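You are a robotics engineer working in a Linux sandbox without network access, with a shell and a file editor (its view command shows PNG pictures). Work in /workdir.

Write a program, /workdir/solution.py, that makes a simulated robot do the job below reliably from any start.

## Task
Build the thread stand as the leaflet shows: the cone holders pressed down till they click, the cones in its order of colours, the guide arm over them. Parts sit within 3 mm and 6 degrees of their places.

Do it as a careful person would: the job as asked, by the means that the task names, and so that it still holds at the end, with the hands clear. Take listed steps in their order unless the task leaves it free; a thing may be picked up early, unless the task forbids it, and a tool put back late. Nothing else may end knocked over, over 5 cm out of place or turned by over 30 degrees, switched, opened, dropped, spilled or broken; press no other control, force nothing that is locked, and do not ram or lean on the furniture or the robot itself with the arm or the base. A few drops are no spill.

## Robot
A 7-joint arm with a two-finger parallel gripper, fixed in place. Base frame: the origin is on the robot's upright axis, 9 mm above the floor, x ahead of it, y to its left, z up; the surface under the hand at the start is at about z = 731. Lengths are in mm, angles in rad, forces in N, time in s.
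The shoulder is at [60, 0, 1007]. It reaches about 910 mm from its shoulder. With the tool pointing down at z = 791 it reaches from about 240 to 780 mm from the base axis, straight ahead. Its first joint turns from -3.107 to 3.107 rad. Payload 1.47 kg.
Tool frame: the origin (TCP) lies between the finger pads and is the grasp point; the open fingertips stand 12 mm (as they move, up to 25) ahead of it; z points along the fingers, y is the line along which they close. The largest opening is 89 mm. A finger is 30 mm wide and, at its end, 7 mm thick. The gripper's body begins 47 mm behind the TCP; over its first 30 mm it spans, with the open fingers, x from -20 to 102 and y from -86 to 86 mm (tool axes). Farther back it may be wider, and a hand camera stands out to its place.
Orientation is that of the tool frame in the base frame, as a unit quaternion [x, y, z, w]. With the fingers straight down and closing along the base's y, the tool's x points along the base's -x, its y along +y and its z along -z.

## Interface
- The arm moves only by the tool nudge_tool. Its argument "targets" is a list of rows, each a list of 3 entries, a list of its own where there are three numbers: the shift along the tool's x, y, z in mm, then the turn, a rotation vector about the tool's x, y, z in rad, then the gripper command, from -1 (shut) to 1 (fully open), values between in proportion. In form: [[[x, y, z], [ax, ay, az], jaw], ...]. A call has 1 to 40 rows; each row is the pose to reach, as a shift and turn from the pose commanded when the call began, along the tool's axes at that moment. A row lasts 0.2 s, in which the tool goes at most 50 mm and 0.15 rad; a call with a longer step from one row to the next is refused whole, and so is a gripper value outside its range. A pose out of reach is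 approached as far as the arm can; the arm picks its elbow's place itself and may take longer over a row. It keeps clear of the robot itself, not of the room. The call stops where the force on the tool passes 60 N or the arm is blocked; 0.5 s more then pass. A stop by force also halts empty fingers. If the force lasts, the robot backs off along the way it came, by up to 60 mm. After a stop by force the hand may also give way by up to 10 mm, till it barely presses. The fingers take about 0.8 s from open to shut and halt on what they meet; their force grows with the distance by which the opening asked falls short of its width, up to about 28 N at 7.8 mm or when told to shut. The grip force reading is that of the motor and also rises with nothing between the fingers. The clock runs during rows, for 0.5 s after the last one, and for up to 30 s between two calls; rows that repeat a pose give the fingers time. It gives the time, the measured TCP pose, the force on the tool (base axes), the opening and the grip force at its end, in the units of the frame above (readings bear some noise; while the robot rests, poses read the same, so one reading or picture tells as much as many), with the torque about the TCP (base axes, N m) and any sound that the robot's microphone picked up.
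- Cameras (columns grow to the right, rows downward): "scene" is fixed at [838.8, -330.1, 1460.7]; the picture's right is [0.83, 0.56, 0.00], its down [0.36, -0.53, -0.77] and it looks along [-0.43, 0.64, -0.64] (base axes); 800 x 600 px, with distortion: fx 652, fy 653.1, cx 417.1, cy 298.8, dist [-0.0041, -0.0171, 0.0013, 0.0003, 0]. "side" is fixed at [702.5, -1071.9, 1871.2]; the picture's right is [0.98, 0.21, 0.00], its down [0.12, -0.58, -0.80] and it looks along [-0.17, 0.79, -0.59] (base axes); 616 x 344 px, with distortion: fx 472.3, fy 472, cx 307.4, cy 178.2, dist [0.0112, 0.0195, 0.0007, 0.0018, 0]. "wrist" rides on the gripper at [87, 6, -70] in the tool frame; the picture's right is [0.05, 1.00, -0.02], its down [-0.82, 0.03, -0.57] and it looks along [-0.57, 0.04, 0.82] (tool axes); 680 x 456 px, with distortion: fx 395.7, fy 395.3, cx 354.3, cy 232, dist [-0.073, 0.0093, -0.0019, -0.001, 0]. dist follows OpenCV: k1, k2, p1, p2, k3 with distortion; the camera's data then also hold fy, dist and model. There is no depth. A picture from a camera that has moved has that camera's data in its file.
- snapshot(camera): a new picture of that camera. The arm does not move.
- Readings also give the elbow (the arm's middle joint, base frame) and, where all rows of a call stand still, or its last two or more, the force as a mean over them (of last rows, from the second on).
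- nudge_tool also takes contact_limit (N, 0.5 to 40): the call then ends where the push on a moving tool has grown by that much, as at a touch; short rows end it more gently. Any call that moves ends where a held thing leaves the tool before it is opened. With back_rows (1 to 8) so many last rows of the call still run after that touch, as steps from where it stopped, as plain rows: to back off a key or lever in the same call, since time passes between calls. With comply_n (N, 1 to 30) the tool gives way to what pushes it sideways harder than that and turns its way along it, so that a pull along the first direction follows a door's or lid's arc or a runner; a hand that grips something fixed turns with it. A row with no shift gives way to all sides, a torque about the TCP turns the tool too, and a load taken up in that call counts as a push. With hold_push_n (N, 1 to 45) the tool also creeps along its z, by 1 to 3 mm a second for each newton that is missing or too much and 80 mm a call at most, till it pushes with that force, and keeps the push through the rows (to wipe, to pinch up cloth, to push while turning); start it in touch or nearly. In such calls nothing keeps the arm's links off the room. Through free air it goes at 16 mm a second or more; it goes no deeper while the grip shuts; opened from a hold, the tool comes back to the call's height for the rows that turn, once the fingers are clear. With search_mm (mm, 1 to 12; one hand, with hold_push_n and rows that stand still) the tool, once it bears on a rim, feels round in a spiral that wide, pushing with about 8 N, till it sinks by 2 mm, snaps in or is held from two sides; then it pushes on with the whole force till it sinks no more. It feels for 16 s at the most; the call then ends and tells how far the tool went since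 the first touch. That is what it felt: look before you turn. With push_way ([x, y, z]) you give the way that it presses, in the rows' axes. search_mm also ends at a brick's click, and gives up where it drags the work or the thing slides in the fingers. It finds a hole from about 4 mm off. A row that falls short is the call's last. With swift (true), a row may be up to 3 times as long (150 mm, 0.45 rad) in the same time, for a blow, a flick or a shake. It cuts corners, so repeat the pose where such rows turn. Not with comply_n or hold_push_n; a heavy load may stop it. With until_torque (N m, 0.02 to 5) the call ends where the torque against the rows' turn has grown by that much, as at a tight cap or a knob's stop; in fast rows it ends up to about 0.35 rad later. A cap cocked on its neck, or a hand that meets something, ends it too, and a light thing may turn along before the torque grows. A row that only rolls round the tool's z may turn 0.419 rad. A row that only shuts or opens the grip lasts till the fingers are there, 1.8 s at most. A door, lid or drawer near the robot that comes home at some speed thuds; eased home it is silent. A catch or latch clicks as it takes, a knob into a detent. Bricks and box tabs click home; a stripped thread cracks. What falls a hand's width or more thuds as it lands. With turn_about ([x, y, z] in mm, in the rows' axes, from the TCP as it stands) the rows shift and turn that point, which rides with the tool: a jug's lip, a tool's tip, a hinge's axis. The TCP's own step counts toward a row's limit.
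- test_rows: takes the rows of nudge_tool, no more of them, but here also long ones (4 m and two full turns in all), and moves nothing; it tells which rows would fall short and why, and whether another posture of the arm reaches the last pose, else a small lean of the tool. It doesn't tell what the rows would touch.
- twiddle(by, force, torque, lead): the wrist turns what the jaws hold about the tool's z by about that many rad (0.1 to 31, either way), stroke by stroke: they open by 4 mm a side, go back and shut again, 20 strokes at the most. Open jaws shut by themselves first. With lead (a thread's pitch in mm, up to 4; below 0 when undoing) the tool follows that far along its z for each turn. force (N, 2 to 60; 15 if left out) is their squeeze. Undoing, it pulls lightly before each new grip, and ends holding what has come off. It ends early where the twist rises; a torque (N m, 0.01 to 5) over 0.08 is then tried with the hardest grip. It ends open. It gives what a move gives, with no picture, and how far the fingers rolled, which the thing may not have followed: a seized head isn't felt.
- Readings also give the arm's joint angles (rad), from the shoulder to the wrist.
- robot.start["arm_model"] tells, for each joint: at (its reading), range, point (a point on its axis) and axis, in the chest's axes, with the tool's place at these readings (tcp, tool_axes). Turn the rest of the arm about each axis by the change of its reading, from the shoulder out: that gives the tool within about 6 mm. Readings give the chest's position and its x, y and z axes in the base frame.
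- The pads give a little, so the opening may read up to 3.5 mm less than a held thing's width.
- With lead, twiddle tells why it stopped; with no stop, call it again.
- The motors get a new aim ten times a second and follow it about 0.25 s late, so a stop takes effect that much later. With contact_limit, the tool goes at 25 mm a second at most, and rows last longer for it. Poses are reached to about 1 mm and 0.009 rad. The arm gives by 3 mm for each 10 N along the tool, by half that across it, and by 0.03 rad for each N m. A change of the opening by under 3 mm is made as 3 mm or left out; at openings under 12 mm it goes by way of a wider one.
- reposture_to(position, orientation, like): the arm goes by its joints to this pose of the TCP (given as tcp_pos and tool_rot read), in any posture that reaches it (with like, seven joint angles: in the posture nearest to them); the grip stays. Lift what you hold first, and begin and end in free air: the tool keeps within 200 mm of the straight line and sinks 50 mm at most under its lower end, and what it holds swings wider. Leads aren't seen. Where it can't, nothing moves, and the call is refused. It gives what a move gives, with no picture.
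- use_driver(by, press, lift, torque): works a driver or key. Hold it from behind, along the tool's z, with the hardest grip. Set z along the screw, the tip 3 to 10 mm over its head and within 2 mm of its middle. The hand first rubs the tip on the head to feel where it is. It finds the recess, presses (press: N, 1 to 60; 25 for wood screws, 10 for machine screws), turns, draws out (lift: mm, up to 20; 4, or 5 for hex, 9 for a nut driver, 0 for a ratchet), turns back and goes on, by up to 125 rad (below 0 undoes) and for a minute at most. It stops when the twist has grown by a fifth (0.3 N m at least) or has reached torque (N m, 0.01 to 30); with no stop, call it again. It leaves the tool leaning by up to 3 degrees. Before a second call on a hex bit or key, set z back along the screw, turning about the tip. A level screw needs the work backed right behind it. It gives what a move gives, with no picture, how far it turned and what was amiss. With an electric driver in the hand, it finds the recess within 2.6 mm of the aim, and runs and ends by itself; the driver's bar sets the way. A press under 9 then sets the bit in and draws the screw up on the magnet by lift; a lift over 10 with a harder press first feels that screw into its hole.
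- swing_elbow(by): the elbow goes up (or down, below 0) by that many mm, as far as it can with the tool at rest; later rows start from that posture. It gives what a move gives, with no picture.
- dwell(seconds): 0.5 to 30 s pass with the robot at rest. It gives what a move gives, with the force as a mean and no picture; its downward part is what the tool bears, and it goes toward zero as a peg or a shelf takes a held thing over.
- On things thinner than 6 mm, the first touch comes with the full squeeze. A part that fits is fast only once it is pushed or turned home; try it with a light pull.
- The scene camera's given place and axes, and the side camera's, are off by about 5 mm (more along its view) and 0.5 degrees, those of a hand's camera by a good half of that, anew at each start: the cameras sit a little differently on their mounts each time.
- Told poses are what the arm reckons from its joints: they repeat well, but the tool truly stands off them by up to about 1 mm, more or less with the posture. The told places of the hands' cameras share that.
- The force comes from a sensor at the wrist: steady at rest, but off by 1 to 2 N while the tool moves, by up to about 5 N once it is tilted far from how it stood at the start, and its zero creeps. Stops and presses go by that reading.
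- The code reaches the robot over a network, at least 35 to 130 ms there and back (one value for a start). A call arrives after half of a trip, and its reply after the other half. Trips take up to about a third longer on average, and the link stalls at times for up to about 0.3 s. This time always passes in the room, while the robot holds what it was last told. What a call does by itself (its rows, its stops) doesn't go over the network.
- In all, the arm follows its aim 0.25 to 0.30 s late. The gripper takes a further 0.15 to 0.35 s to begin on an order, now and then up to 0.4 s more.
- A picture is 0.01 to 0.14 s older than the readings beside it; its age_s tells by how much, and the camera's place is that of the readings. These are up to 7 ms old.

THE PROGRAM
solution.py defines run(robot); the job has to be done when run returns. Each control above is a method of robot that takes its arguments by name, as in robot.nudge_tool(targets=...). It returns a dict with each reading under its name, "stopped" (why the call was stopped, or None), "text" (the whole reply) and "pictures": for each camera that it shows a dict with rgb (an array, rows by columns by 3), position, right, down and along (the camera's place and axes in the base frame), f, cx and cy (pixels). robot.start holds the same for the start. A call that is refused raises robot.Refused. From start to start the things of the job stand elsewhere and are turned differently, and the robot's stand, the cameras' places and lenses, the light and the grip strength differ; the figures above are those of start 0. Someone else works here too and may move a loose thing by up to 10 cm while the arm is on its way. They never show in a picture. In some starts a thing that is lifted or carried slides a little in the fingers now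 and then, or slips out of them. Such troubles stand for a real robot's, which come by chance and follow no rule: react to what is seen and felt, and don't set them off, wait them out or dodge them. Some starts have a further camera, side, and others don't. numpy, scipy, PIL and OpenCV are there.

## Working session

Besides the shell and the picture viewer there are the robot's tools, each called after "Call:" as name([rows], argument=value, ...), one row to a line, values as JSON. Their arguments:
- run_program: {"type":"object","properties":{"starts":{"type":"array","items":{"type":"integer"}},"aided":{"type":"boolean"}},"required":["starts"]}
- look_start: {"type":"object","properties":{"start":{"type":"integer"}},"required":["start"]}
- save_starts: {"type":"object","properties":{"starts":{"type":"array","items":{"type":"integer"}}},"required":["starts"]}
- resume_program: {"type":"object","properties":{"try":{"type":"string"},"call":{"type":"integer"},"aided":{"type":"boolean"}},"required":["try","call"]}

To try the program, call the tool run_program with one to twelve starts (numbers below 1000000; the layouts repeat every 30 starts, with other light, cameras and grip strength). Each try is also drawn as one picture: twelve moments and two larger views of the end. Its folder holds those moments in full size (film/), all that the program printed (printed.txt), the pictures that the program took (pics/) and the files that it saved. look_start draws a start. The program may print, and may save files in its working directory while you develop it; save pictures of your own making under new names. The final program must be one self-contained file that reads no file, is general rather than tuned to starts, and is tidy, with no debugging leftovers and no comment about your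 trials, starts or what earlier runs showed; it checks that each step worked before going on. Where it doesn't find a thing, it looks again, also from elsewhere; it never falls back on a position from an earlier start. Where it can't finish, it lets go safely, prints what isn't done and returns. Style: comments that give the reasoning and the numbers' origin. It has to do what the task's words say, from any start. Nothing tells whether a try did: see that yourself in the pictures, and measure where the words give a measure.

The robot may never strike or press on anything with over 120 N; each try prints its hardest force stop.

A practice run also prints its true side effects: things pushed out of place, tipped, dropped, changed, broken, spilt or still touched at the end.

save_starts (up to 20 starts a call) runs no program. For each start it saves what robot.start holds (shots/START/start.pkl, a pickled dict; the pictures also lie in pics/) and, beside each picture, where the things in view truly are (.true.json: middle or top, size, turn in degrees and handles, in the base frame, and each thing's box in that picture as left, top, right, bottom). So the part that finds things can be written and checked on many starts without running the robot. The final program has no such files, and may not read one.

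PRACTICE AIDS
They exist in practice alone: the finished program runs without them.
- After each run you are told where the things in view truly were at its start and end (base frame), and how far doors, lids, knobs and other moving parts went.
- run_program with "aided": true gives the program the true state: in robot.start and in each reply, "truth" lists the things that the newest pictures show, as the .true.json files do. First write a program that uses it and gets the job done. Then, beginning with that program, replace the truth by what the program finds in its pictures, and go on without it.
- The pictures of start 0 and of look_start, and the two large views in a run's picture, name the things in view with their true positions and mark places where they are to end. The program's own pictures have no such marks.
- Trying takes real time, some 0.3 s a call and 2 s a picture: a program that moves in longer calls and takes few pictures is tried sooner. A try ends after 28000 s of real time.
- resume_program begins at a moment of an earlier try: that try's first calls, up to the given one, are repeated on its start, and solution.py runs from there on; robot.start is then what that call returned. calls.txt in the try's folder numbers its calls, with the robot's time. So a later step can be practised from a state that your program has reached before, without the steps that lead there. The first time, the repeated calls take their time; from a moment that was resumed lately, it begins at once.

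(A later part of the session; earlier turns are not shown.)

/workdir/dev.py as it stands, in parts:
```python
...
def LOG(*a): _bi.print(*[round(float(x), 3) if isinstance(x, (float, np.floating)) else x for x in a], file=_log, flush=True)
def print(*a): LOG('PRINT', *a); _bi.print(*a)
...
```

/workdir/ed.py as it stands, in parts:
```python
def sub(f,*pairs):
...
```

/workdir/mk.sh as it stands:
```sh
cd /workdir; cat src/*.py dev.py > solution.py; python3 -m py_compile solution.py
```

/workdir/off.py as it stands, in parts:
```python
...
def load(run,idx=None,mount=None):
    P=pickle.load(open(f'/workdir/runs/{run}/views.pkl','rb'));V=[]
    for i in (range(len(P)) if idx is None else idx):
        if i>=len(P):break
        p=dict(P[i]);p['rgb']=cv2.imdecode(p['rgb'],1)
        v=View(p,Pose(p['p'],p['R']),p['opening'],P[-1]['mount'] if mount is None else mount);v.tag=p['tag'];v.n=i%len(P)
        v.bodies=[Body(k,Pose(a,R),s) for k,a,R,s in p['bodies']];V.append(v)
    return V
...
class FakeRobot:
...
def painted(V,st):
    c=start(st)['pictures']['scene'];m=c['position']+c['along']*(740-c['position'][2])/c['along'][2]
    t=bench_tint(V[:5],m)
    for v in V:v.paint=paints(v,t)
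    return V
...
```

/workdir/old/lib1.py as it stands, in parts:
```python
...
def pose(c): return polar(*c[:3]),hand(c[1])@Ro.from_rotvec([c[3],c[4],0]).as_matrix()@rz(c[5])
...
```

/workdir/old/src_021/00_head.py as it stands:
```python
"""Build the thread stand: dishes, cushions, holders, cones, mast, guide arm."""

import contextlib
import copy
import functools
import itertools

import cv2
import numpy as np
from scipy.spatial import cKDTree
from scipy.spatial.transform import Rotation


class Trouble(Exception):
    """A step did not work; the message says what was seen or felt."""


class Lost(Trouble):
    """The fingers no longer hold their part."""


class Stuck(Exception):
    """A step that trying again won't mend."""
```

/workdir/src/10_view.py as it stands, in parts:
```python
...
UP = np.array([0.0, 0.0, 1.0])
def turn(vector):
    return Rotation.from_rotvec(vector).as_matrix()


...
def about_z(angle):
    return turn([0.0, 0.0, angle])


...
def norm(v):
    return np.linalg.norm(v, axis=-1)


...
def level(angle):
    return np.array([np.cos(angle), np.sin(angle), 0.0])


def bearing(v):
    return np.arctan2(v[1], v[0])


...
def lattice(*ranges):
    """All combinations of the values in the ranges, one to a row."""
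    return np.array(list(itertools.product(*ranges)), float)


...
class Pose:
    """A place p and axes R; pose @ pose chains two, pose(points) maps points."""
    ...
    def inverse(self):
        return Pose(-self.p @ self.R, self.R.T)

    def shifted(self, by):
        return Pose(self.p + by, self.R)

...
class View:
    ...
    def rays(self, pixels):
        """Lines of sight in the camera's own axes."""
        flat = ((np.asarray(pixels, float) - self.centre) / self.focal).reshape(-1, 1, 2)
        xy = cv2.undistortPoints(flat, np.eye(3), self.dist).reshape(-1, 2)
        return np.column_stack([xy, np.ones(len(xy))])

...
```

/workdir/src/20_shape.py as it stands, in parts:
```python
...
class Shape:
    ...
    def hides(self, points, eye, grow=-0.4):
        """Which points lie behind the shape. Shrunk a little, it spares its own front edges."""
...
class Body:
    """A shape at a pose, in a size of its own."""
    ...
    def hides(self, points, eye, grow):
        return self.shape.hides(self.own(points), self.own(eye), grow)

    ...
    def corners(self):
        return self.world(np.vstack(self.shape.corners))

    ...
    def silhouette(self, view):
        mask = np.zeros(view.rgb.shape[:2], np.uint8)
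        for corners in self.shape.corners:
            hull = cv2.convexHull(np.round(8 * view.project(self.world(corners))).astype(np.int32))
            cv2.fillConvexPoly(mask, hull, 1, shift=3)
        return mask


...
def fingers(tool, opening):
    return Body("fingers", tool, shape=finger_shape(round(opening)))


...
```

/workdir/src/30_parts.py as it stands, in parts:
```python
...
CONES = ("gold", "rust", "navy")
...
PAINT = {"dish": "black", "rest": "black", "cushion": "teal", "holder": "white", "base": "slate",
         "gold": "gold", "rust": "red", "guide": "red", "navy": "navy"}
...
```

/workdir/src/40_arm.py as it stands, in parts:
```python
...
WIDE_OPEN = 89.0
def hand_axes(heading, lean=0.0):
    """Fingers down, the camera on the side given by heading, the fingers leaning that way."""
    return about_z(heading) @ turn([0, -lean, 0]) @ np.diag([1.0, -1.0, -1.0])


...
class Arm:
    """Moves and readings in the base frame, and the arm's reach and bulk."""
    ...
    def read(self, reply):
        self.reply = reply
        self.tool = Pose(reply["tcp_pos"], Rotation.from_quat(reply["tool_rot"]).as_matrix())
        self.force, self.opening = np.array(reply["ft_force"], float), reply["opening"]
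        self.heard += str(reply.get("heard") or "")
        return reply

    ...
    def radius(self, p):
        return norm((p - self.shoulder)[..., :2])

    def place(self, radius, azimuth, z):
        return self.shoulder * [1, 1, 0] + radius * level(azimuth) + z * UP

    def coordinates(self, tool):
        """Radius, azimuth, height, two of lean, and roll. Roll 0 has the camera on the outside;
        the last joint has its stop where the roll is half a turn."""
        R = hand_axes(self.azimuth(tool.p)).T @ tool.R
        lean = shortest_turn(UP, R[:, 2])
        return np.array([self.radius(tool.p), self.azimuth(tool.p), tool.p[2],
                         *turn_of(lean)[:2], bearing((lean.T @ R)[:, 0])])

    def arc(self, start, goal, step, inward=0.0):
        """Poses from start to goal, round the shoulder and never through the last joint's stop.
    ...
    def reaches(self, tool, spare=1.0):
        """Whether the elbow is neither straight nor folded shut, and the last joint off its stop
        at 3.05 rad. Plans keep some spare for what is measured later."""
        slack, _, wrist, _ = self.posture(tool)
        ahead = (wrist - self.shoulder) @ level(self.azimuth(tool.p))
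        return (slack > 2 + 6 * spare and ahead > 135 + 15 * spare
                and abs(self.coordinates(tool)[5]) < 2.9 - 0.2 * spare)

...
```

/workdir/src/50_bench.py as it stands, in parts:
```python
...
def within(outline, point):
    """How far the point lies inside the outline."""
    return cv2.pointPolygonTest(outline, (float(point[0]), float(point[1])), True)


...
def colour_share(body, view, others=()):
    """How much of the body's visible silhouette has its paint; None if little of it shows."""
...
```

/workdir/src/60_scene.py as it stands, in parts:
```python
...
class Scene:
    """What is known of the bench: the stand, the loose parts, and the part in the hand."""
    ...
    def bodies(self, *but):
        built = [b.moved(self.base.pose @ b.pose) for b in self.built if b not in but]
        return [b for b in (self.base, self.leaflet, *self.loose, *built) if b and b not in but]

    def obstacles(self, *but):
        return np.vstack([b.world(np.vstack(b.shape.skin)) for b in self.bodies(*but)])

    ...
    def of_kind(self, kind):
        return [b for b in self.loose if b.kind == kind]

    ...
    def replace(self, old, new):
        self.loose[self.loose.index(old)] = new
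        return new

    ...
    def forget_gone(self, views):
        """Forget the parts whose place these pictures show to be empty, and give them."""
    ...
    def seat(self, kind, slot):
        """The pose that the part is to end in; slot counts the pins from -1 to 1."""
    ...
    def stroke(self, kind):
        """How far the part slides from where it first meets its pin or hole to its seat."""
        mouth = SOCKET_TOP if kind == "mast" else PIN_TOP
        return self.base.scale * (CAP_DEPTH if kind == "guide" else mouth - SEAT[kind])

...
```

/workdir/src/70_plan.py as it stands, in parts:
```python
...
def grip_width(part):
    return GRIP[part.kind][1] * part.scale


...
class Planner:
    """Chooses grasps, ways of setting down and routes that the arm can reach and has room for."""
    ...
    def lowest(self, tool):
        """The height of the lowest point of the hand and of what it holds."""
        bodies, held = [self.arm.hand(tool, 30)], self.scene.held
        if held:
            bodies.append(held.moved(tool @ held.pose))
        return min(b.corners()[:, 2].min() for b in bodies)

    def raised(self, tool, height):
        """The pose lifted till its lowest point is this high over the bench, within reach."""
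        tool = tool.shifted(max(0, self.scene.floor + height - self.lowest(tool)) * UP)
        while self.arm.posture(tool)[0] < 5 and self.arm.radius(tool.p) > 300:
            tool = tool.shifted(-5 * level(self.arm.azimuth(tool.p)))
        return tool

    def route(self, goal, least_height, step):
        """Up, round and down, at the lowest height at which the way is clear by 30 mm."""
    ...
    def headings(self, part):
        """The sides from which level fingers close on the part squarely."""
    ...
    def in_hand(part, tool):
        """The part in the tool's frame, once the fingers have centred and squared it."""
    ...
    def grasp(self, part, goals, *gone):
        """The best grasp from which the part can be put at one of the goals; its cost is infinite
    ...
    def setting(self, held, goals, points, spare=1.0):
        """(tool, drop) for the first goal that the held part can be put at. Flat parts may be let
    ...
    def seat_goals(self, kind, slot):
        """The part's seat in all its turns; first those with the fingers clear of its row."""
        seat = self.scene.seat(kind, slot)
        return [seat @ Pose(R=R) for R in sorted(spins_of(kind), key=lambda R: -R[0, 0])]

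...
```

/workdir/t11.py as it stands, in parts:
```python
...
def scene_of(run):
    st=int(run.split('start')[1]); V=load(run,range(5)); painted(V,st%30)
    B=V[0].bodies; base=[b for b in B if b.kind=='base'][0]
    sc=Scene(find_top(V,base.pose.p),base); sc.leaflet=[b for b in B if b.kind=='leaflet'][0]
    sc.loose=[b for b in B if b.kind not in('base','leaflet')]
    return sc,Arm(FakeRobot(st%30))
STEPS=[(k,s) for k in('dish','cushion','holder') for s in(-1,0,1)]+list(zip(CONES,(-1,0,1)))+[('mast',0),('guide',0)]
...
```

View /workdir/v/a.png

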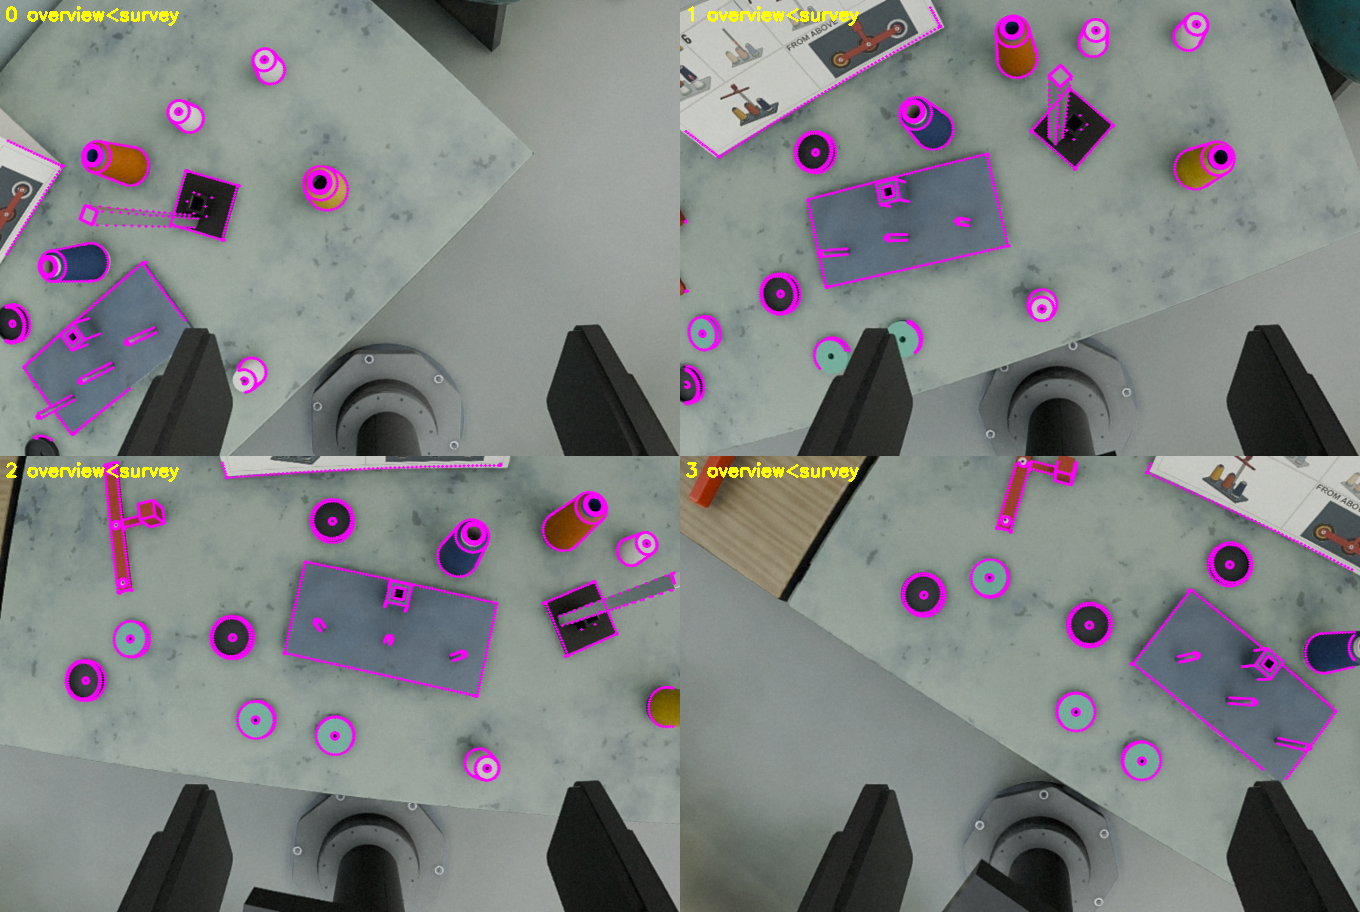

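```bash
cd /workdir; cat > hts.py <<'E'
import glob,re,sys,collections
H=collections.defaultdict(list)
for f in sorted(glob.glob(sys.argv[1]+'/log.txt')):
    L=open(f).read().split('\n');kind=None
    for i,l in enumerate(L):
        if l.startswith('====='): kind=l.split()[1]
        if l.startswith('GRIP') and i+1<len(L) and L[i+1].startswith('ROUTE'):
            H[kind].append(int(float(L[i+1].split()[1])))
for k,v in H.items(): print(k,sorted(collections.Counter(v).items()))
E
python3 hts.py 'runs/03[37]_*'; cat slips.py; python3 slips.py | tail -40; cat src/40_arm.py
```

```text
dish [(85, 9), (110, 35), (135, 4), (185, 1), (210, 1)]
cushion [(85, 13), (110, 50), (135, 17), (185, 2), (210, 2), (260, 1)]
holder [(85, 8), (110, 7), (135, 7), (185, 3), (210, 1), (235, 1), (260, 2), (285, 3)]
gold [(85, 4), (110, 3), (135, 1), (160, 1)]
rust [(85, 2), (110, 3), (135, 1), (185, 1), (260, 1)]
navy [(85, 2), (110, 3), (135, 2), (285, 1)]
mast [(60, 4), (85, 2), (160, 2)]
guide [(235, 3), (260, 4), (285, 1)]
import glob,re,sys
for d in sorted(sum((glob.glob(f'runs/{r}_*') for r in sys.argv[1:]),[])):
    L=open(d+'/log.txt').read().split('\n')
    for i,l in enumerate(L):
        if l[:5]=='=====':step=l[6:]
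        if 'PRINT' in l and 'slipped' in l:
            g=next(x for x in L[i::-1] if 'shut_on' in x);s=next(x for x in L[i::-1] if 'stopped' in x)
            P=lambda s:[float(x) for x in re.findall(r'\[([^\]]*)\]',s)[0].split()]
            an=[x for x in L[i:i+120] if x[:4]=='ANEW'][:1];gr=[x for x in L[i:] if x[:5]=='GRASP'][:1]
            e=[round(a-b) for a,b in zip(P(an[0].replace(',',' ')),P(g))]+[an[0].split()[-1][:4]] if an and 'None' not in an[0] else None
            print(d[5:],step,'dt',round(float(s.split()[0])-float(g.split()[0]),1),[round(a-b) for a,b in zip(P(s),P(g))],'thud' in s,'->',e,gr and gr[0][-22:])
# ---------------------------------------------------------------- the arm

WIDE_OPEN = 89.0


def hand_axes(heading, lean=0.0):
    """Fingers down, the camera on the side given by heading, the fingers leaning that way."""
    return about_z(heading) @ turn([0, -lean, 0]) @ np.diag([1.0, -1.0, -1.0])


def between(a, b, share):
    return Pose(a.p + share * (b.p - a.p), turn(share * turn_of(b.R @ a.R.T)) @ a.R)


def apart(a, b):
    """The distance between two poses, with 100 mm counted for a rad."""
    return norm(a.p - b.p) + 100 * norm(turn_of(a.R @ b.R.T))


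def to_segment(points, a, b):
    share = np.clip((points - a) @ (b - a) / ((b - a) @ (b - a)), 0, 1)
    return norm(points - a - share[:, None] * (b - a))


class Arm:
    """Moves and readings in the base frame, and the arm's reach and bulk."""

    def __init__(self, robot):
        self.robot, self.jaw, self.heard = robot, 1.0, ""
        self.mount = np.zeros(6)
        self.read(robot.start)
        # Rows count from the commanded pose, which is reckoned from so many readings.
        self.aim, self.readings = self.tool, 1
        model = robot.start["arm_model"]
        points, axes = np.array(model["point"]), np.array(model["axis"])
        self.shoulder = points[1] + robot.start["chest position"]
        self.upper_arm, self.forearm = norm(points[3] - points[1]), norm(points[5] - points[3])
        self.wrist_back = (model["tcp"] - points[5]) @ axes[6]
        self.wrist_aside = norm(np.cross(model["tcp"] - points[5], axes[6]))
        self.crank = np.arccos(unit(points[5] - points[3]) @ axes[4])
        self.lens = self.tool.inverse() @ told_pose(robot.start["pictures"]["wrist"])

    def read(self, reply):
        self.reply = reply
        self.tool = Pose(reply["tcp_pos"], Rotation.from_quat(reply["tool_rot"]).as_matrix())
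        self.force, self.opening = np.array(reply["ft_force"], float), reply["opening"]
        self.heard += str(reply.get("heard") or "")
        return reply

    def look(self):
        picture = self.robot.snapshot(camera="wrist")["pictures"]["wrist"]
        return View(picture, told_pose(picture) @ self.lens.inverse(), self.opening, self.mount)

    # The shoulder's upright axis is the middle of these cylinder coordinates.

    def azimuth(self, p):
        return bearing(p - self.shoulder)

    def radius(self, p):
        return norm((p - self.shoulder)[..., :2])

    def place(self, radius, azimuth, z):
        return self.shoulder * [1, 1, 0] + radius * level(azimuth) + z * UP

    def coordinates(self, tool):
        """Radius, azimuth, height, two of lean, and roll. Roll 0 has the camera on the outside;
        the last joint has its stop where the roll is half a turn."""
        R = hand_axes(self.azimuth(tool.p)).T @ tool.R
        lean = shortest_turn(UP, R[:, 2])
        return np.array([self.radius(tool.p), self.azimuth(tool.p), tool.p[2],
                         *turn_of(lean)[:2], bearing((lean.T @ R)[:, 0])])

    def arc(self, start, goal, step, inward=0.0):
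        """Poses from start to goal, round the shoulder and never through the last joint's stop.
        The middle of the way is drawn inward by so many mm."""
        a, b = self.coordinates(start), self.coordinates(goal)
        d = np.abs(b - a)
        length = norm([d[0] + 2 * inward, max(a[0], b[0]) * d[1], d[2]])
        steps = max(1, int(np.ceil(max(length / step, (d[1] + norm(d[3:])) / 0.13))))
        way = np.linspace(a, b, steps + 1)
        way[:, 0] -= inward * np.sin(np.linspace(0, np.pi, steps + 1))
        return [Pose(self.place(*c[:3]), hand_axes(c[1]) @ turn([c[3], c[4], 0]) @ about_z(c[5]))
                for c in way[1:]]

    @staticmethod
    def line(start, goal, step):
        shift, spin = goal.p - start.p, turn_of(goal.R @ start.R.T)
        steps = max(1, int(np.ceil(max(norm(shift) / step, norm(spin) / 0.14))))
        return [between(start, goal, t) for t in np.linspace(0, 1, steps + 1)[1:]]

    def posture(self, tool):
        """With the elbow up: (spare reach in mm, elbow, wrist, the forearm's direction)."""
        z = tool.R[:, 2]
        outward = unit(np.cross(z, np.cross(level(self.azimuth(tool.p)), -UP)))
        aside = outward
        for _ in range(3):
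            wrist = tool.p - self.wrist_back * z - self.wrist_aside * aside
            reach, way = norm(wrist - self.shoulder), unit(wrist - self.shoulder)
            hinge = unit(np.cross(way, UP))
            rise = np.arccos(np.clip((self.upper_arm ** 2 + reach ** 2 - self.forearm ** 2)
                                     / (2 * self.upper_arm * reach), -1, 1))
            elbow = self.shoulder + self.upper_arm * turn(rise * hinge) @ way
            forearm = turn(-self.crank * hinge) @ unit(wrist - elbow)
            # The wrist's offset lies in the plane of forearm and tool.
            bend = forearm - (forearm @ z) * z
            aside = unit(bend * np.sign(bend @ outward) + 0.05 * outward)
        return self.upper_arm + self.forearm - reach, elbow, wrist, forearm

    def reaches(self, tool, spare=1.0):
        """Whether the elbow is neither straight nor folded shut, and the last joint off its stop
        at 3.05 rad. Plans keep some spare for what is measured later."""
        slack, _, wrist, _ = self.posture(tool)
        ahead = (wrist - self.shoulder) @ level(self.azimuth(tool.p))
        return (slack > 2 + 6 * spare and ahead > 135 + 15 * spare
                and abs(self.coordinates(tool)[5]) < 2.9 - 0.2 * spare)

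    def awkward(self, tool):
        """Whether the hand bends sideways or up from the forearm, which may turn the wrist over."""
        forearm = self.posture(tool)[3]
        return tool.R[:, 2] @ unit(np.cross(np.cross(UP, forearm), forearm)) < 0.2

    def twisted(self):
        """Whether the wrist has turned over or the elbow has sunk."""
        return (abs(self.reply["joint angles"][4]) > 1.5
                or norm(self.posture(self.tool)[1] - self.reply["elbow"]) > 150)

    @functools.lru_cache(maxsize=None)
    def hand_shape(self, opening):
        """Fingers, knuckles and body as the task states them, then the camera and its bracket."""
        shape, (x, y, z), wide = Shape(), self.lens.p, max(opening / 2 + 42, 55)
        shape.solids += finger_shape(opening).solids
        shape.corners += finger_shape(opening).corners
        shape.box(-20, 20, -wide, wide, -90, -47).box(-52, 40, -55, 55, -160, -77)
        shape.box(x - 18, x + 30, y - 24, y + 24, z - 35, z + 12).box(35, x, -12, 12, -140, z - 12)
        return shape

    def hand(self, tool, opening):
        return Body("hand", tool, shape=self.hand_shape(round(opening)))

    def links(self, tool):
        """Wrist and forearm as rods: (one end, the other, radius)."""
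        _, elbow, wrist, forearm = self.posture(tool)
        z = tool.R[:, 2]
        crook, knee = tool.p - self.wrist_back * z, wrist - 190 * forearm
        # The radii as the pictures show them, and 10 mm for the elbow's free choice.
        return ((tool.p - 150 * z, crook, 48), (crook, wrist, 70), (wrist, knee, 58),
                (knee, elbow, 70))

    def room(self, tool, opening, points, floor, held=None):
        """The least distance of the hand, what it holds, wrist and forearm from these points, and
        of all but the fingers from the height floor. More than 60 mm counts as 60."""
        hand = self.hand(tool, opening)
        heights = [hand.world(corners)[:, 2].min() for corners in hand.shape.corners]
        gaps = [[60.0, min(heights[4:]) - floor]]
        gaps.append(hand.distance(points[norm(points - tool([0, 0, -70])) < 210]))
        for a, b, radius in self.links(tool):
            low = min(a[2], b[2]) - radius
            gaps += [[low - floor], to_segment(points[points[:, 2] > low - 60], a, b) - radius]
        if held is not None:
            load = held.moved(tool @ held.pose)
            gaps.append(load.distance(points[norm(points - load.middle()) < 190]))
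        return np.concatenate(gaps).min()

    def follow(self, poses, **options):
        """Go through the poses. Gives the reason if the robot stopped on the way."""
        for first in range(0, len(poses), 40):
            batch = poses[first:first + 40]
            steps = [self.aim.inverse() @ pose for pose in batch]
            rows = [[s.p.tolist(), turn_of(s.R).tolist(), self.jaw] for s in steps]
            stopped = self.read(self.robot.nudge_tool(targets=rows, **options))["stopped"]
            miss = norm(batch[-1].p - self.tool.p)
            short = miss > 6 and "out of reach" in self.reply["text"]
            self.aim = self.tool if stopped or short else batch[-1]
            if stopped or miss > 2:
                self.readings = 0
            if stopped and "left the tool" in stopped:
                raise Lost("it slipped out of the fingers")
            if short and not stopped:
                raise Short("the arm fell short of its goal")
            if stopped:
                return stopped
        return None

    def path(self, stops, step):
        poses = [self.aim]
        for stop in stops:
            if apart(stop, poses[-1]) > 0.1:
                poses += self.line(poses[-1], stop, step)
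        return poses

    def glide(self, stops, step=45.0):
        """Through free air, with a soft start and end, as a sudden halt overshoots."""
        poses = self.path(stops, step)
        if len(poses) < 2:
            return
        start = [between(poses[0], poses[1], 0.35)]
        end = [between(poses[-2], poses[-1], t) for t in (0.6, 0.88, 1, 1)]
        try:
            stopped = self.follow(start + poses[1:-1] + end)
        except Short:
            # A few steps back along the way bring the joints off their stops.
            reached = np.argmin([apart(pose, self.tool) for pose in poses])
            self.follow(self.path(poses[1:reached][::-1][:4], step)[1:])
            raise
        if stopped:
            raise Trouble(f"the arm was {stopped}")
        # Each move misses by its own half millimetre; their mean tells the commanded pose.
        self.readings += 1
        self.aim = between(self.aim, self.tool, 1 / min(self.readings, 6))

    def settle(self, goal):
        """Go to a near goal, and take out the millimetre by which a move may miss."""
        self.glide([goal])
        for _ in range(3):
            self.follow([goal] * 2)
            if norm((self.tool.p - goal.p)[:2]) < 0.45:
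                break
            self.aim = Pose(self.tool.p, self.aim.R)

    def shift(self, by, step=30.0):
        self.glide([self.aim.shifted(by)], step)

    def lower(self, goal, limit, pace=5.0):
        """Go down to the goal by pace mm a row. True if a push of limit N ended it."""
        stopped = self.follow(self.line(self.aim, goal, pace), contact_limit=limit)
        if stopped and "row's line" in stopped:
            self.aim = goal.at_height(self.tool.p[2])
        return stopped is not None

    def raise_elbow(self):
        """Rows let the elbow wander sideways; room() reckons with it on top."""
        if norm(self.posture(self.tool)[1] - self.reply["elbow"]) > 40:
            self.read(self.robot.swing_elbow(by=200))

    def set_opening(self, opening):
        """The opening that the next rows ask for."""
        self.jaw = float(np.clip(2 * opening / WIDE_OPEN - 1, -1, 1))

    def grip(self, opening):
        self.set_opening(opening)
        self.read(self.robot.nudge_tool(targets=[[[0, 0, 0], [0, 0, 0], self.jaw]] * 3))

    def holds(self):
        return self.reply["grasp_force"] > 1 and self.opening > 5

    def repose(self, goal):
        """Go there by the joints, into the plain posture with the elbow up."""
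        like = [float(self.azimuth(goal.p)), 0.0, 0.0, 1.8, 0.0, 1.2, self.coordinates(goal)[5].item()]
        try:
            self.read(self.robot.reposture_to(position=goal.p.tolist(), like=like,
                                              orientation=Rotation.from_matrix(goal.R).as_quat().tolist()))
            self.aim, self.readings = self.tool, 1
        except self.robot.Refused:
            LOG("REFUSED")
            self.glide(self.arc(self.aim, goal, 40))
```

```bash
cd /workdir; ls runs | cut -c1-3 | uniq -c | tr '\n' ' '; echo; grep -L "DROP\|TRUE" runs/*/log.txt | cut -d/ -f2 | cut -c1-3 | uniq | tr '\n' ' '; python3 slips.py $(grep -L "DROP\|TRUE" runs/*/log.txt | cut -d/ -f2 | cut -c1-3 | uniq) 2>&1 | tail -40; cat dev.py; cat t21.py | head -50
```

```text
      1 003       4 004       3 005       3 006       1 007       1 008       1 009       1 010       3 011       1 012       1 013       4 014       1 015       1 016       6 017       8 018       1 019      12 020       3 021       8 022       8 023       1 024      12 025       3 026       1 027       1 028       4 029       6 030       1 031       6 032       6 033       1 034       1 035       1 036      10 037 
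005 006 007 008 009 010 011 012 013 014 015 016 017 018 019 020 024 025 026 027 028 029 030 031 037 Traceback (most recent call last):
  File "/workdir/slips.py", line 7, in <module>
    g=next(x for x in L[i::-1] if 'shut_on' in x);s=next(x for x in L[i::-1] if 'stopped' in x)
StopIteration

# ======== DEV ========
import pickle as _pk, time as _tm, traceback as _tb, builtins as _bi
np.set_printoptions(precision=2, suppress=True, linewidth=200, legacy='1.25')
_log = open('log.txt', 'w'); _views = []
def LOG(*a): _bi.print(*[round(float(x), 3) if isinstance(x, (float, np.floating)) else x for x in a], file=_log, flush=True)
def print(*a): LOG('PRINT', *a); _bi.print(*a)
_look, _read, _run = Arm.look, Arm.read, run
def _who(n=3): return '<'.join(f.name for f in _tb.extract_stack()[::-1] if f.name not in ('follow','look','run','move') and f.name[0] not in '_<')[:30]
def _l(self):
    v = _look(self)
    _views.append(dict(rgb=cv2.imencode('.png', v.rgb)[1], position=v.told.p, right=v.told.R[:, 0], down=v.told.R[:, 1], along=v.told.R[:, 2], f=v.focal[0], fy=v.focal[1], cx=v.centre[0], cy=v.centre[1], dist=v.dist, p=v.tool.p, R=v.tool.R, opening=v.opening, mount=self.mount.copy(), tag=_who(), bodies=[]))
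    v.rec = _views[-1]; v.n = len(_views) - 1
    LOG('  VIEW', v.n, _who())
    return v
_skip = ('text','time_s','tcp_pos','tool_rot','ft_force','moment','opening','grasp_force','joint angles','elbow',"joints allow a turn about the tool's z of",'chest position','chest axes','truth','pictures','arm_model')
def _r(self, reply):
    _read(self, reply)
    LOG('   ', reply['time_s'], _who(), self.tool.p, 'F', self.force, 'op', reply['opening'], reply['grasp_force'], 'q3', '%.1f/%.1f' % (reply['joint angles'][2], reply['joint angles'][4]), int(reply['elbow'][2]), {k: v for k, v in reply.items() if k not in _skip and v is not None and k != 'mean force' and k[:7] != 'stopped'} or '', (reply['stopped'] or '')[:52])
    return reply
_follow = Arm.follow
def _f(self, poses, **k):
    r = _follow(self, poses, **k)
    if poses and not r and norm(self.tool.p - poses[-1].p) > 1.2: LOG('      miss', self.tool.p - poses[-1].p)
    return r
Arm.look, Arm.read, Arm.follow = _l, _r, _f
def REC(view, body):
    if body is not None and hasattr(view, 'rec'): view.rec['bodies'].append((body.kind, body.pose.p, body.pose.R, body.scale))
def run(robot):
    t0 = _tm.time()
    try: _run(robot)
    except Exception as e: LOG('CRASH', _tb.format_exc()); _bi.print('CRASH', repr(e)[:150])
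    finally:
        _pk.dump(_views, open('views.pkl', 'wb')); LOG('real', _tm.time() - t0, 'cpu', _tm.process_time())
from t11 import *
for run in sorted(glob.glob('runs/032_*')):
    run=run[5:]; sc0,arm=scene_of(run)
    P=pickle.load(open(f'runs/{run}/views.pkl','rb')); seen=[]; base=sc0.base; out=[]
    for p in P[6:]:
        for k,a,R,s in p['bodies']:
            b=Body(k,Pose(a,R),s)
            if k=='base': base=b
            if k=='cushion' and ('views_of' in p['tag'] or 'overview' in p['tag']) and abs(R[2,2])<0.99 and all(norm(b.middle()-o.middle())>4 for o in seen):
                seen.append(b)
                sc=copy.copy(sc0); sc.base=base; sc.loose=[x for x in sc0.loose if x.kind not in('dish','cushion')]+[b]
                sc.built=[Body(k,sc.base.pose.inverse()@sc.seat(k,s),sc.base.scale) for k,s in STEPS[:4]]
                t=time.time(); pl=Planner(arm,sc); g=pl.grasp(b,pl.seat_goals('cushion',0))
                out.append('%s t%.2f c%.1f %s %.0fs'%(base.own(b.middle()).astype(int),np.arccos(abs(R[2,2])),g.cost,play(sc,arm,'cushion',0),time.time()-t))
    print(run,*out,sep='\n  ')
```

```bash
cd /workdir; python3 slips.py 014 015 016 017 018 019 020 024 025 026 027 028 029 030 031 037 2>&1 | cut -c1-150| tail -50; cat t11.py
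```

```text
Traceback (most recent call last):
  File "/workdir/slips.py", line 7, in <module>
    g=next(x for x in L[i::-1] if 'shut_on' in x);s=next(x for x in L[i::-1] if 'stopped' in x)
StopIteration
from off import *
import sys
LOG=lambda *a:None
import off; off.LOG=LOG
def scene_of(run):
    st=int(run.split('start')[1]); V=load(run,range(5)); painted(V,st%30)
    B=V[0].bodies; base=[b for b in B if b.kind=='base'][0]
    sc=Scene(find_top(V,base.pose.p),base); sc.leaflet=[b for b in B if b.kind=='leaflet'][0]
    sc.loose=[b for b in B if b.kind not in('base','leaflet')]
    return sc,Arm(FakeRobot(st%30))
STEPS=[(k,s) for k in('dish','cushion','holder') for s in(-1,0,1)]+list(zip(CONES,(-1,0,1)))+[('mast',0),('guide',0)]
def case(sc0,arm,rng,kinds,near_stand):
    sc=copy.copy(sc0); sc.loose=list(sc0.loose); sc.built=[]
    n=rng.choice([i for i,s in enumerate(STEPS) if s[0] in kinds])
    for k,s in STEPS[:n]:
        sc.loose.remove(sc.of_kind(k)[0]); sc.built.append(Body(k,sc.base.pose.inverse()@sc.seat(k,s),sc.base.scale))
    k,s=STEPS[n]; old=sc.of_kind(k)[0]; sc.loose.remove(old)
    for _ in range(3000):
        if k=='mast': b=laid(Body('mast',Pose(R=turn([np.pi/2,0,0])),sc.base.scale,SHAPES['fallen mast']),sc.floor)
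        else:
            W=ways_of_lying(sc.model(k)); b=W[{'dish':rng.choice([0,2]),'cushion':0,'guide':rng.choice([0,1])}.get(k,rng.choice([1,1,1,1,1,1,1,2]))]
        at=(sc.base.middle()+rng.normal(0,70,3)) if near_stand else old.middle()+rng.uniform(0,.6)*(sc.seat(k,s).p-old.middle())+rng.normal(0,60,3)
        b=b.moved(Pose(b.pose.p,about_z(rng.uniform(0,6.28))@b.pose.R)); b=b.moved(b.pose.shifted((at-b.middle())*[1,1,0]))
        o=sc.base.own(b.middle())
        if abs(o[0])<130 and -41<o[1]<83: b=b.moved(b.pose.shifted(PLATE_TOP*sc.base.scale*UP))
        skin=b.world(np.vstack(b.shape.skin))
        if within(sc.top,b.middle())>30 and arm.radius(b.middle())<790 and min(min(x.distance(skin).min(),b.distance(x.world(np.vstack(x.shape.skin))).min()) for x in sc.bodies())>-0.5: break
    others=sc.of_kind(k); sc.loose=[x for x in sc.loose if x not in others]+[Body('rest',x.pose,x.scale,x.shape) for x in others]+[b]
    return sc,k,s,b
def play(sc,arm,k,s):
    job=Job.__new__(Job); job.arm,job.scene,job.plan=arm,sc,Planner(arm,sc); out=''
    for i in range(4):
        job.stopovers=i
        try: part,goals,direct=job.choose(k,s)
        except Trouble: return out+"X"
        except AttributeError: return out+"R"
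        tool=job.plan.grasp(part,goals).tool; held=job.plan.in_hand(part,tool)
        t2=job.plan.setting(held,goals,sc.obstacles(part))[0]
        out+=('D' if direct else 's')+"'"*(int(arm.awkward(tool))+int(arm.awkward(t2)))
        if direct: return out
        new=held.moved(t2@held.pose)
        if k in('dish','guide') and new.pose.tilt>1 or k=='cushion' and abs(new.pose.R[2,2])>0.25: new=Body(k,Pose(new.pose.p,about_z(new.pose.yaw)).at_height(sc.floor),new.scale)
        elif k in('dish','guide'): new=Body(k,new.pose,new.scale)
        elif new.pose.tilt>1 and k!='mast':
            ax=new.pose.R[:,2]; new=laid(new.moved(Pose(new.pose.p,shortest_turn(ax,unit(unit(ax*[1,1,0])-0.1*UP))@new.pose.R)),sc.floor)
        sc.replace(part,new)
    return out+'L'
if __name__=='__main__':
    from collections import Counter
    kinds=sys.argv[1].split(','); near=int(sys.argv[2]); C=Counter(); t0=time.time(); worst=0
    for run in sorted(glob.glob('runs/020_*')):
        sc0,arm=scene_of(run[5:]); rng=np.random.default_rng(1)
        for _ in range(int(sys.argv[3])):
            sc,k,s,b=case(sc0,arm,rng,kinds,near); t=time.time(); C['%.1f %s'%(b.pose.tilt,play(sc,arm,k,s))]+=1; worst=max(worst,time.time()-t)
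    print(kinds,near,sorted(C.items()),round(time.time()-t0),round(worst))
```

```bash
cd /workdir; cat > slips.py <<'E'
import glob,re,sys
n=0
for d in sorted(sum((glob.glob(f'runs/{r}_*') for r in sys.argv[1:]),[])):
    L=open(d+'/log.txt').read().split('\n'); n+=1
    for i,l in enumerate(L):
        if l[:5]=='=====':step=l[6:]
        if 'left the tool' in l and 'ease' not in l and 'glide' in l:
          try:
            g=next(L[j-1] for j in range(i,0,-1) if L[j][:4]=='GRIP');s=l
            P=lambda s:[float(x) for x in re.findall(r'\[([^\]]*)\]',s)[0].split()]
            an=[x for x in L[i:i+120] if x[:4]=='ANEW'][:1]
            e=[round(a-b) for a,b in zip(P(an[0].replace(',',' ')),P(s))][:2]+[an[0].split()[-1][:4]] if an and 'None' not in an[0] else None
            print(d[5:],step,'dt',round(float(s.split()[0])-float(g.split()[0]),1),[round(a-b) for a,b in zip(P(s),P(g))],'thud' in s,'-> rolled',e)
          except StopIteration: pass
print(n)
E
python3 slips.py 014 015 016 017 018 019 020 024 025 026 027 028 029 030 031 037 2>&1 | cut -c1-150| tail -50
```

```text
014_start10 cushion -1 dt 5.8 [351, -117, 116] False -> rolled [-79, 63, '0.07']
014_start9 cushion -1 dt 4.8 [-72, -289, 112] False -> rolled [16, 25, '0.0)']
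014_start9 cushion -1 dt 2.1 [-6, -44, 110] True -> rolled [6, 36, '0.0)']
014_start9 cushion 0 dt 2.7 [-1, 2, 194] True -> rolled [-2, -1, '0.0)']
014_start9 cushion 0 dt 1.8 [-1, 2, 85] False -> rolled [1, 0, '0.0)']
014_start9 cushion 0 dt 1.8 [-2, -7, 61] False -> rolled [6, 7, '0.0)']
018_start41 dish 0 dt 2.2 [2, -9, 138] True -> rolled [2, -4, '0.05']
018_start41 cushion 1 dt 2.3 [-4, -15, 136] False -> rolled [1, 10, '0.0)']
018_start41 rust 0 dt 2.5 [-46, 47, 111] True -> rolled [59, 123, '1.67']
020_start100 holder -1 dt 3.6 [-80, 142, 135] True -> rolled [92, -77, '1.67']
020_start100 guide 0 dt 2.4 [-3, -21, 159] False -> rolled [5, 25, '0.0)']
020_start15 cushion 0 dt 3.6 [140, -161, 136] True -> rolled [-19, 33, '0.0)']
020_start15 holder 0 dt 1.9 [3, 1, 135] False -> rolled [41, -57, '1.67']
020_start16 rust 0 dt 5.4 [-187, 189, 287] True -> rolled [137, -154, '1.67']
020_start17 cushion 0 dt 1.8 [0, -1, 86] False -> rolled [1, 0, '0.0)']
020_start28 holder 0 dt 5.5 [-152, 265, 259] True -> rolled [45, -154, '1.67']
025_start123 gold -1 dt 2.1 [0, 0, 100] False -> rolled [8, 11, '0.0)']
025_start131 holder 1 dt 2.5 [-2, 2, 116] False -> rolled [-68, 45, '1.67']
026_start130 holder 1 dt 2.9 [-46, 5, 111] True -> rolled [24, -1, '0.0)']
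026_start19 holder 1 dt 42.9 [70, -362, 135] True -> rolled [24, 72, '0.03']
029_start10 holder 1 dt 3.7 [-56, 109, 135] True -> rolled [22, -26, '0.0)']
029_start10 holder 1 dt 38.9 [428, -171, 115] False -> rolled [22, 7, '1.57']
029_start19 holder 1 dt 127.7 [138, -170, 138] False -> rolled [-78, 3, '0.29']
029_start9 holder 1 dt 34.2 [-84, -33, 97] False -> rolled None
030_start10 holder 1 dt 1052.9 [100, 202, 95] True -> rolled [32, 5, '0.0)']
030_start130 holder 1 dt 615.7 [144, 200, 93] False -> rolled None
030_start17 holder 1 dt 484.7 [-264, 360, 72] False -> rolled [-3, 28, '0.0)']
030_start20 holder 1 dt 141.3 [-50, 168, 94] False -> rolled None
030_start20 holder 1 dt 260.6 [-49, 168, 95] False -> rolled None
030_start3 holder 1 dt 447.6 [-78, -18, 30] True -> rolled [-1, 1, '0.0)']
030_start9 holder 1 dt 574.7 [290, 129, 89] False -> rolled [-175, -2, '0.0)']
030_start9 holder 1 dt 958.7 [186, 78, 96] False -> rolled [-67, 18, '0.0)']
037_start135 holder -1 dt 2.1 [-1, 1, 124] False -> rolled [-7, -1, '0.0)']
037_start139 holder 0 dt 6.7 [-147, 207, 262] True -> rolled None
037_start139 holder 0 dt 3.3 [-5, 1, 186] True -> rolled [12, 14, '0.0)']
72
```

```bash
cd /workdir; cp -r src old/src_038; python3 - <<'E'
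from ed import sub
sub('50', ('    whole = body.silhouette(view) > 0\n','    return view.paint[PAINT[body.kind]][shown].mean(dtype=float)\n'), 'XXX')
E
cat ed.py; sed -n 66,78p src/50_bench.py
```

```text
def sub(f,*pairs):
    f='/workdir/'+f if '/' in f or f=='dev.py' else __import__('glob').glob(f'/workdir/src/{f}*')[0]
    s=open(f).read()
    for a,b in zip(pairs[::2],pairs[1::2]):
        if isinstance(a,tuple):
            i=s.index(a[0]);j=s.index(a[1],i+1) if a[1] else len(s);s=s[:i]+b+s[j:]
        else:
            assert s.count(a)==1,(s.count(a),a)
            s=s.replace(a,b)
    open(f,'w').write(s)
               - 0.08 * norm(b.middle() - body.middle()) / shift)


def colour_share(body, view, others=()):
    """How much of the body's visible silhouette has its paint; None if little of it shows."""
    if view.inside(view.project(body.corners())).mean() < 0.4:
        return None
XXX    return view.paint[PAINT[body.kind]][shown].mean(dtype=float)


def calibrate(base, views, mount):
    """Fit the base and the camera's mount together to pictures from several sides."""
    for depths, shift in ((span(24, 8), 16), (span(4, 4), 6)):
```

```bash
cd /workdir; python3 - <<'E'
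from ed import sub
sub('50', 'XXX    return view.paint[PAINT[body.kind]][shown].mean(dtype=float)\n',
'''    pixels = np.argwhere(body.silhouette(view))[:, ::-1]
    pixels = pixels[::len(pixels) // 1000 + 1]
    if len(pixels) == 0:
        return None
    eye, beyond = view.camera.p, view.camera(2000 * view.rays(pixels))
    shown = ~fingers(view.tool, view.opening).hides(beyond, eye, 0)
    for other in others:
        if other.hides(body.corners(), eye, -1.0).any():
            shown &= ~other.hides(beyond, eye, 0)
    if shown.mean() <= 0.4:
        return None
    columns, rows = pixels[shown].T
    return view.paint[PAINT[body.kind]][rows, columns].mean(dtype=float)
''')
E
cat > t30.py <<'E'
from t11 import *
sc,arm=scene_of('037_start135')
V=painted(load('037_start135',[0,1,2,3,4,59,60]),15)
for v in V[3:]:
    t=time.time(); print(v.n,[(b.kind,round(s,2)) for b in sc.loose for s in [colour_share(b,v,sc.bodies(b)) if b.kind in PAINT else None] if s is not None],time.time()-t)
E
python3 t30.py
cat > t31.py <<'E'
from t11 import *
import collections,os
if not os.path.exists('v/carries.pkl'):
    out=[];done=set()
    for run in sorted(glob.glob('runs/037_*')+glob.glob('runs/025_*')+glob.glob('runs/020_*')+glob.glob('runs/03[23]_*')):
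        st=int(run.split('start')[1])%30
        if st in done: continue
        try: sc,arm=scene_of(run[5:])
        except Exception as e: print(run,e); continue
        done.add(st); pl=Planner(arm,sc)
        for k,s in STEPS[:13]:
            goals=pl.seat_goals(k,s)
            if not sc.of_kind(k): break
            g,part=min(((pl.grasp(p,goals),p) for p in sc.of_kind(k)),key=lambda x:x[0].cost)
            sc.loose.remove(part)
            if g.cost<np.inf:
                held=pl.in_hand(part,g.tool); t=pl.setting(held,goals,sc.obstacles())[0].shifted((sc.stroke(k)+22)*UP)
                f=lambda b:(b.kind,b.pose.p,b.pose.R,b.scale)
                out.append((st,sc.top,f(sc.base),f(sc.leaflet),[f(b) for b in sc.loose],[f(b) for b in sc.built],f(held),(g.tool.p,g.tool.R),(t.p,t.R)))
            sc.built.append(Body(k,sc.base.pose.inverse()@sc.seat(k,s),sc.base.scale))
    pickle.dump(out,open('v/carries.pkl','wb')); print(len(done))
def carries():
    B=lambda x:Body(x[0],Pose(x[1],x[2]),x[3]); arms={}
    for st,top,base,leaf,loose,built,held,a,b in pickle.load(open('v/carries.pkl','rb')):
        sc=Scene(top,B(base)); sc.leaflet=B(leaf); sc.loose=list(map(B,loose)); sc.built=list(map(B,built)); sc.held=B(held)
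        if st not in arms: arms[st]=Arm(FakeRobot(st))
        arm=arms[st]; arm.aim=Pose(*a); arm.opening=grip_width(sc.held)
        yield st,sc,arm,Planner(arm,sc),Pose(*b)
if __name__=='__main__':
    H=collections.defaultdict(list);T=[]
    for st,sc,arm,pl,goal in carries():
        t=time.time(); r=pl.route(goal,60,28.0); T.append(time.time()-t)
        path=arm.path(r,10); h=np.array([pl.lowest(p)-sc.floor for p in path]); e=min(within(sc.top,p.p) for p in path)
        k='cone' if sc.held.kind in CONES else sc.held.kind
        H[k].append((h.max(),h.mean(),len(path)*10,e))
    for k,v in H.items():
        v=np.array(v); print(k,len(v),'max h hist',np.histogram(v[:,0],[0,140,170,200,240,500])[0],'mean h',v[:,1].mean().round(),'len',v[:,2].mean().round(),'edge',np.percentile(v[:,3],[0,5,50]).round())
    print('time',np.mean(T),max(T))
E
time python3 t31.py
```

```text
3 [('rust', np.float64(0.71)), ('guide', np.float64(0.76)), ('rest', np.float64(0.94)), ('navy', np.float64(0.62)), ('cushion', np.float64(1.0)), ('cushion', np.float64(1.0)), ('cushion', np.float64(1.0)), ('dish', np.float64(0.93)), ('dish', np.float64(0.93)), ('dish', np.float64(0.97)), ('holder', np.float64(0.99)), ('holder', np.float64(0.99))] 0.03667712211608887
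4 [('guide', np.float64(0.77)), ('navy', np.float64(0.85)), ('cushion', np.float64(1.0)), ('cushion', np.float64(1.0)), ('cushion', np.float64(1.0)), ('dish', np.float64(0.93)), ('dish', np.float64(0.92)), ('dish', np.float64(0.96)), ('holder', np.float64(1.0))] 0.02587151527404785
59 [('gold', np.float64(0.0)), ('rust', np.float64(0.67)), ('rest', np.float64(1.0)), ('dish', np.float64(0.0)), ('holder', np.float64(0.06))] 0.02412128448486328
60 [('gold', np.float64(0.0)), ('rust', np.float64(0.59)), ('rest', np.float64(0.98)), ('navy', np.float64(0.6)), ('cushion', np.float64(0.0)), ('dish', np.float64(0.0)), ('dish', np.float64(0.0)), ('holder', np.float64(0.52)), ('holder', np.float64(0.14))] 0.029212236404418945
runs/025_start124 [Errno 2] No such file or directory: '/workdir/runs/025_start124/views.pkl'
runs/025_start128 [Errno 2] No such file or directory: '/workdir/runs/025_start128/views.pkl'
27
dish 81 max h hist [76  0  2  3  0] mean h 99.0 len 548.0 edge [ -4.  37. 112.]
cushion 81 max h hist [76  0  2  3  0] mean h 100.0 len 553.0 edge [22. 36. 98.]
holder 81 max h hist [60  0  8  3 10] mean h 124.0 len 619.0 edge [-31.  22. 105.]
cone 81 max h hist [70  4  2  0  5] mean h 110.0 len 567.0 edge [ 12.  54. 114.]
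mast 27 max h hist [22  5  0  0  0] mean h 82.0 len 470.0 edge [174. 221. 256.]
time 0.2758604773768672 1.3129727840423584
real	3m25.996s
user	3m22.566s
sys	0m0.731s
```

```bash
cd /workdir; python3 - <<'E'
from ed import sub
sub('70', ('    def route(self, goal','    def headings('),
'''    def route(self, goal, least_height, step):
        """Up, round and down, each stretch at the lowest height at which it is clear by 30 mm."""
        arm, scene, points = self.arm, self.scene, self.scene.obstacles()

        def room(tool):
            return arm.room(tool, arm.opening if scene.held else WIDE_OPEN, points, scene.floor,
                            scene.held)

        def clear_height(tool):
            heights = np.arange(max(least_height, self.lowest(tool) - scene.floor), 380, 25)
            return next((h for h in heights if room(self.raised(tool, h)) > enough), 380)

        enough = min(30, max(room(goal) - 2, 15))
        start, end = self.raised(arm.aim, least_height), self.raised(goal, least_height)
        # A load may go round the mast rather than over it: the higher it is carried and the
        # nearer the bench's edge, the likelier it is to roll off if it slips.
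        bows = lattice((0, 70, -70, 140, -140, 210, -210), (0, 60, -60))
        bows = bows[np.abs(bows).sum(axis=1) <= bool(scene.held) * norm((end.p - start.p)[:2]) / 1.5]
        best = (np.inf, [], [])
        for bow in bows:
            way, heights, risk = [start] + arm.arc(start, end, 0.9 * step, bow), [], 0
            for tool in way:
                if risk < best[0]:
                    heights.append(clear_height(tool))
                    risk += heights[-1] ** 2 / np.clip(within(scene.top, tool.p), 10, 150)
                    risk += 1e9 * (bow.any() and arm.radius(tool.p) < 330)
            best = min(best, (risk, way, heights), key=lambda option: option[0])
        _, way, heights = best
        LOG("ROUTE", round(max(heights)), round(np.mean(heights)))
        return [*map(self.raised, way, maximum_filter1d(heights, 3)), goal]

''')
sub('40', ('    def arc(self','    @staticmethod'),
'''    def arc(self, start, goal, step, bow=(0, 0)):
        """Poses from start to goal, round the shoulder and never through the last joint's stop.
        bow bends the way sideways by so many mm, as a C and as an S."""
        a, b = self.coordinates(start), self.coordinates(goal)
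        d, aside = np.abs(b - a), level(bearing(goal.p - start.p) + np.pi / 2)
        length = norm([d[0], max(a[0], b[0]) * d[1], d[2], 2.3 * bow[0], 4.6 * bow[1]])
        steps, poses = max(1, int(np.ceil(max(length / step, (d[1] + norm(d[3:])) / 0.13)))), []
        for t in np.linspace(0, 1, steps + 1)[1:]:
            c = a + t * (b - a)
            poses.append(Pose(self.place(*c[:3]) + np.sin([np.pi * t, 2 * np.pi * t]) @ bow * aside,
                              hand_axes(c[1]) @ turn([c[3], c[4], 0]) @ about_z(c[5])))
        return poses

''')
E
cat src/00_head.py
```

```text
"""Build the thread stand: dishes, cushions, holders, cones, mast, guide arm."""

import collections
import contextlib
import copy
import functools
import itertools

import cv2
import numpy as np
from scipy.spatial import cKDTree
from scipy.spatial.transform import Rotation


class Trouble(Exception):
    """A step did not work; the message says what was seen or felt."""


class Lost(Trouble):
    """The fingers no longer hold their part."""


class Short(Trouble):
    """A joint has come to its stop."""


class Stuck(Exception):
    """A step that trying again won't mend."""
```

```bash
cd /workdir; python3 - <<'E'
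from ed import sub
sub('00','from scipy.spatial import cKDTree','from scipy.ndimage import maximum_filter1d\nfrom scipy.spatial import cKDTree')
sub('70','risk += 1e9 * (bow.any() and arm.radius(tool.p) < 330)','risk += 1e9 * (bow.any() and not arm.reaches(self.raised(tool, heights[-1]), 0))')
E
time python3 t31.py
```

```text
dish 81 max h hist [76  0  2  3  0] mean h 89.0 len 595.0 edge [ 11.  47. 132.]
cushion 81 max h hist [70  6  2  3  0] mean h 90.0 len 607.0 edge [ 22.  46. 116.]
holder 81 max h hist [52 17  8  2  2] mean h 97.0 len 659.0 edge [-31.  30. 115.]
cone 81 max h hist [63 18  0  0  0] mean h 90.0 len 577.0 edge [ 12.  55. 124.]
mast 27 max h hist [27  0  0  0  0] mean h 63.0 len 442.0 edge [174. 202. 248.]
time 0.6796323288539876 3.067343235015869
real	4m0.950s
user	4m0.381s
sys	0m0.383s
```

```bash
cd /workdir; python3 - <<'E'
from ed import sub
sub('70','''            heights = np.arange(max(least_height, self.lowest(tool) - scene.floor), 380, 25)
''','''            # Near an end that is itself close to something, the gap only has to widen.
            enough = np.clip(min(gap + 0.3 * norm((tool.p - p)[:2]) for p, gap in ends), 10, 30)
            heights = np.arange(max(least_height, self.lowest(tool) - scene.floor), 380, 25)
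''','''        enough = min(30, max(room(goal) - 2, 15))
''','','''self.raised(goal, least_height)
''','''self.raised(goal, least_height)
        ends = [(tool.p, room(tool) - 2) for tool in (start, end)]
''')
E
time python3 t31.py
```

```text
dish 81 max h hist [71  7  1  2  0] mean h 91.0 len 598.0 edge [ 11.  47. 132.]
cushion 81 max h hist [62 16  2  1  0] mean h 92.0 len 607.0 edge [ 22.  46. 113.]
holder 81 max h hist [33 31 11  6  0] mean h 104.0 len 669.0 edge [-31.  30. 110.]
cone 81 max h hist [49 30  2  0  0] mean h 96.0 len 605.0 edge [ 12.  55. 117.]
mast 27 max h hist [27  0  0  0  0] mean h 74.0 len 551.0 edge [174. 212. 252.]
time 0.7669476212938966 3.471677541732788
real	4m31.580s
user	4m31.302s
sys	0m0.316s
```

```bash
cd /workdir; python3 - <<'E'
from ed import sub
sub('70','''            enough = np.clip(min(gap + 0.3 * norm((tool.p - p)[:2]) for p, gap in ends), 10, 30)
''','''            enough = min(gap + 0.3 * norm((tool.p - p)[:2]) for p, gap in ends)
            enough = np.clip(enough, 10, 20 if scene.held else 30)
''','each stretch at the lowest height at which it is clear by 30 mm.','each stretch at the lowest height at which it is clear.')
sub('80','''        if scene.forget_gone([view]):
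''','''        if self.alarms < 3 and scene.forget_gone([view]):
            self.alarms += 1
''','''        self.arm.heard = ""
''','''        self.arm.heard, self.alarms = "", 0
''','''other places than the one before
''','''other places than the one before
        self.alarms = 0         # how often things near the present part seemed to have moved
''')
E
python3 t31.py; sh mk.sh
```

```text
dish 81 max h hist [78  0  1  2  0] mean h 89.0 len 592.0 edge [ 11.  47. 132.]
cushion 81 max h hist [73  5  2  1  0] mean h 89.0 len 603.0 edge [ 22.  46. 116.]
holder 81 max h hist [55 16  6  2  2] mean h 96.0 len 650.0 edge [-31.  30. 115.]
cone 81 max h hist [64 17  0  0  0] mean h 90.0 len 575.0 edge [ 12.  55. 124.]
mast 27 max h hist [27  0  0  0  0] mean h 63.0 len 442.0 edge [174. 202. 248.]
time 0.66461030438415 2.7972068786621094
```

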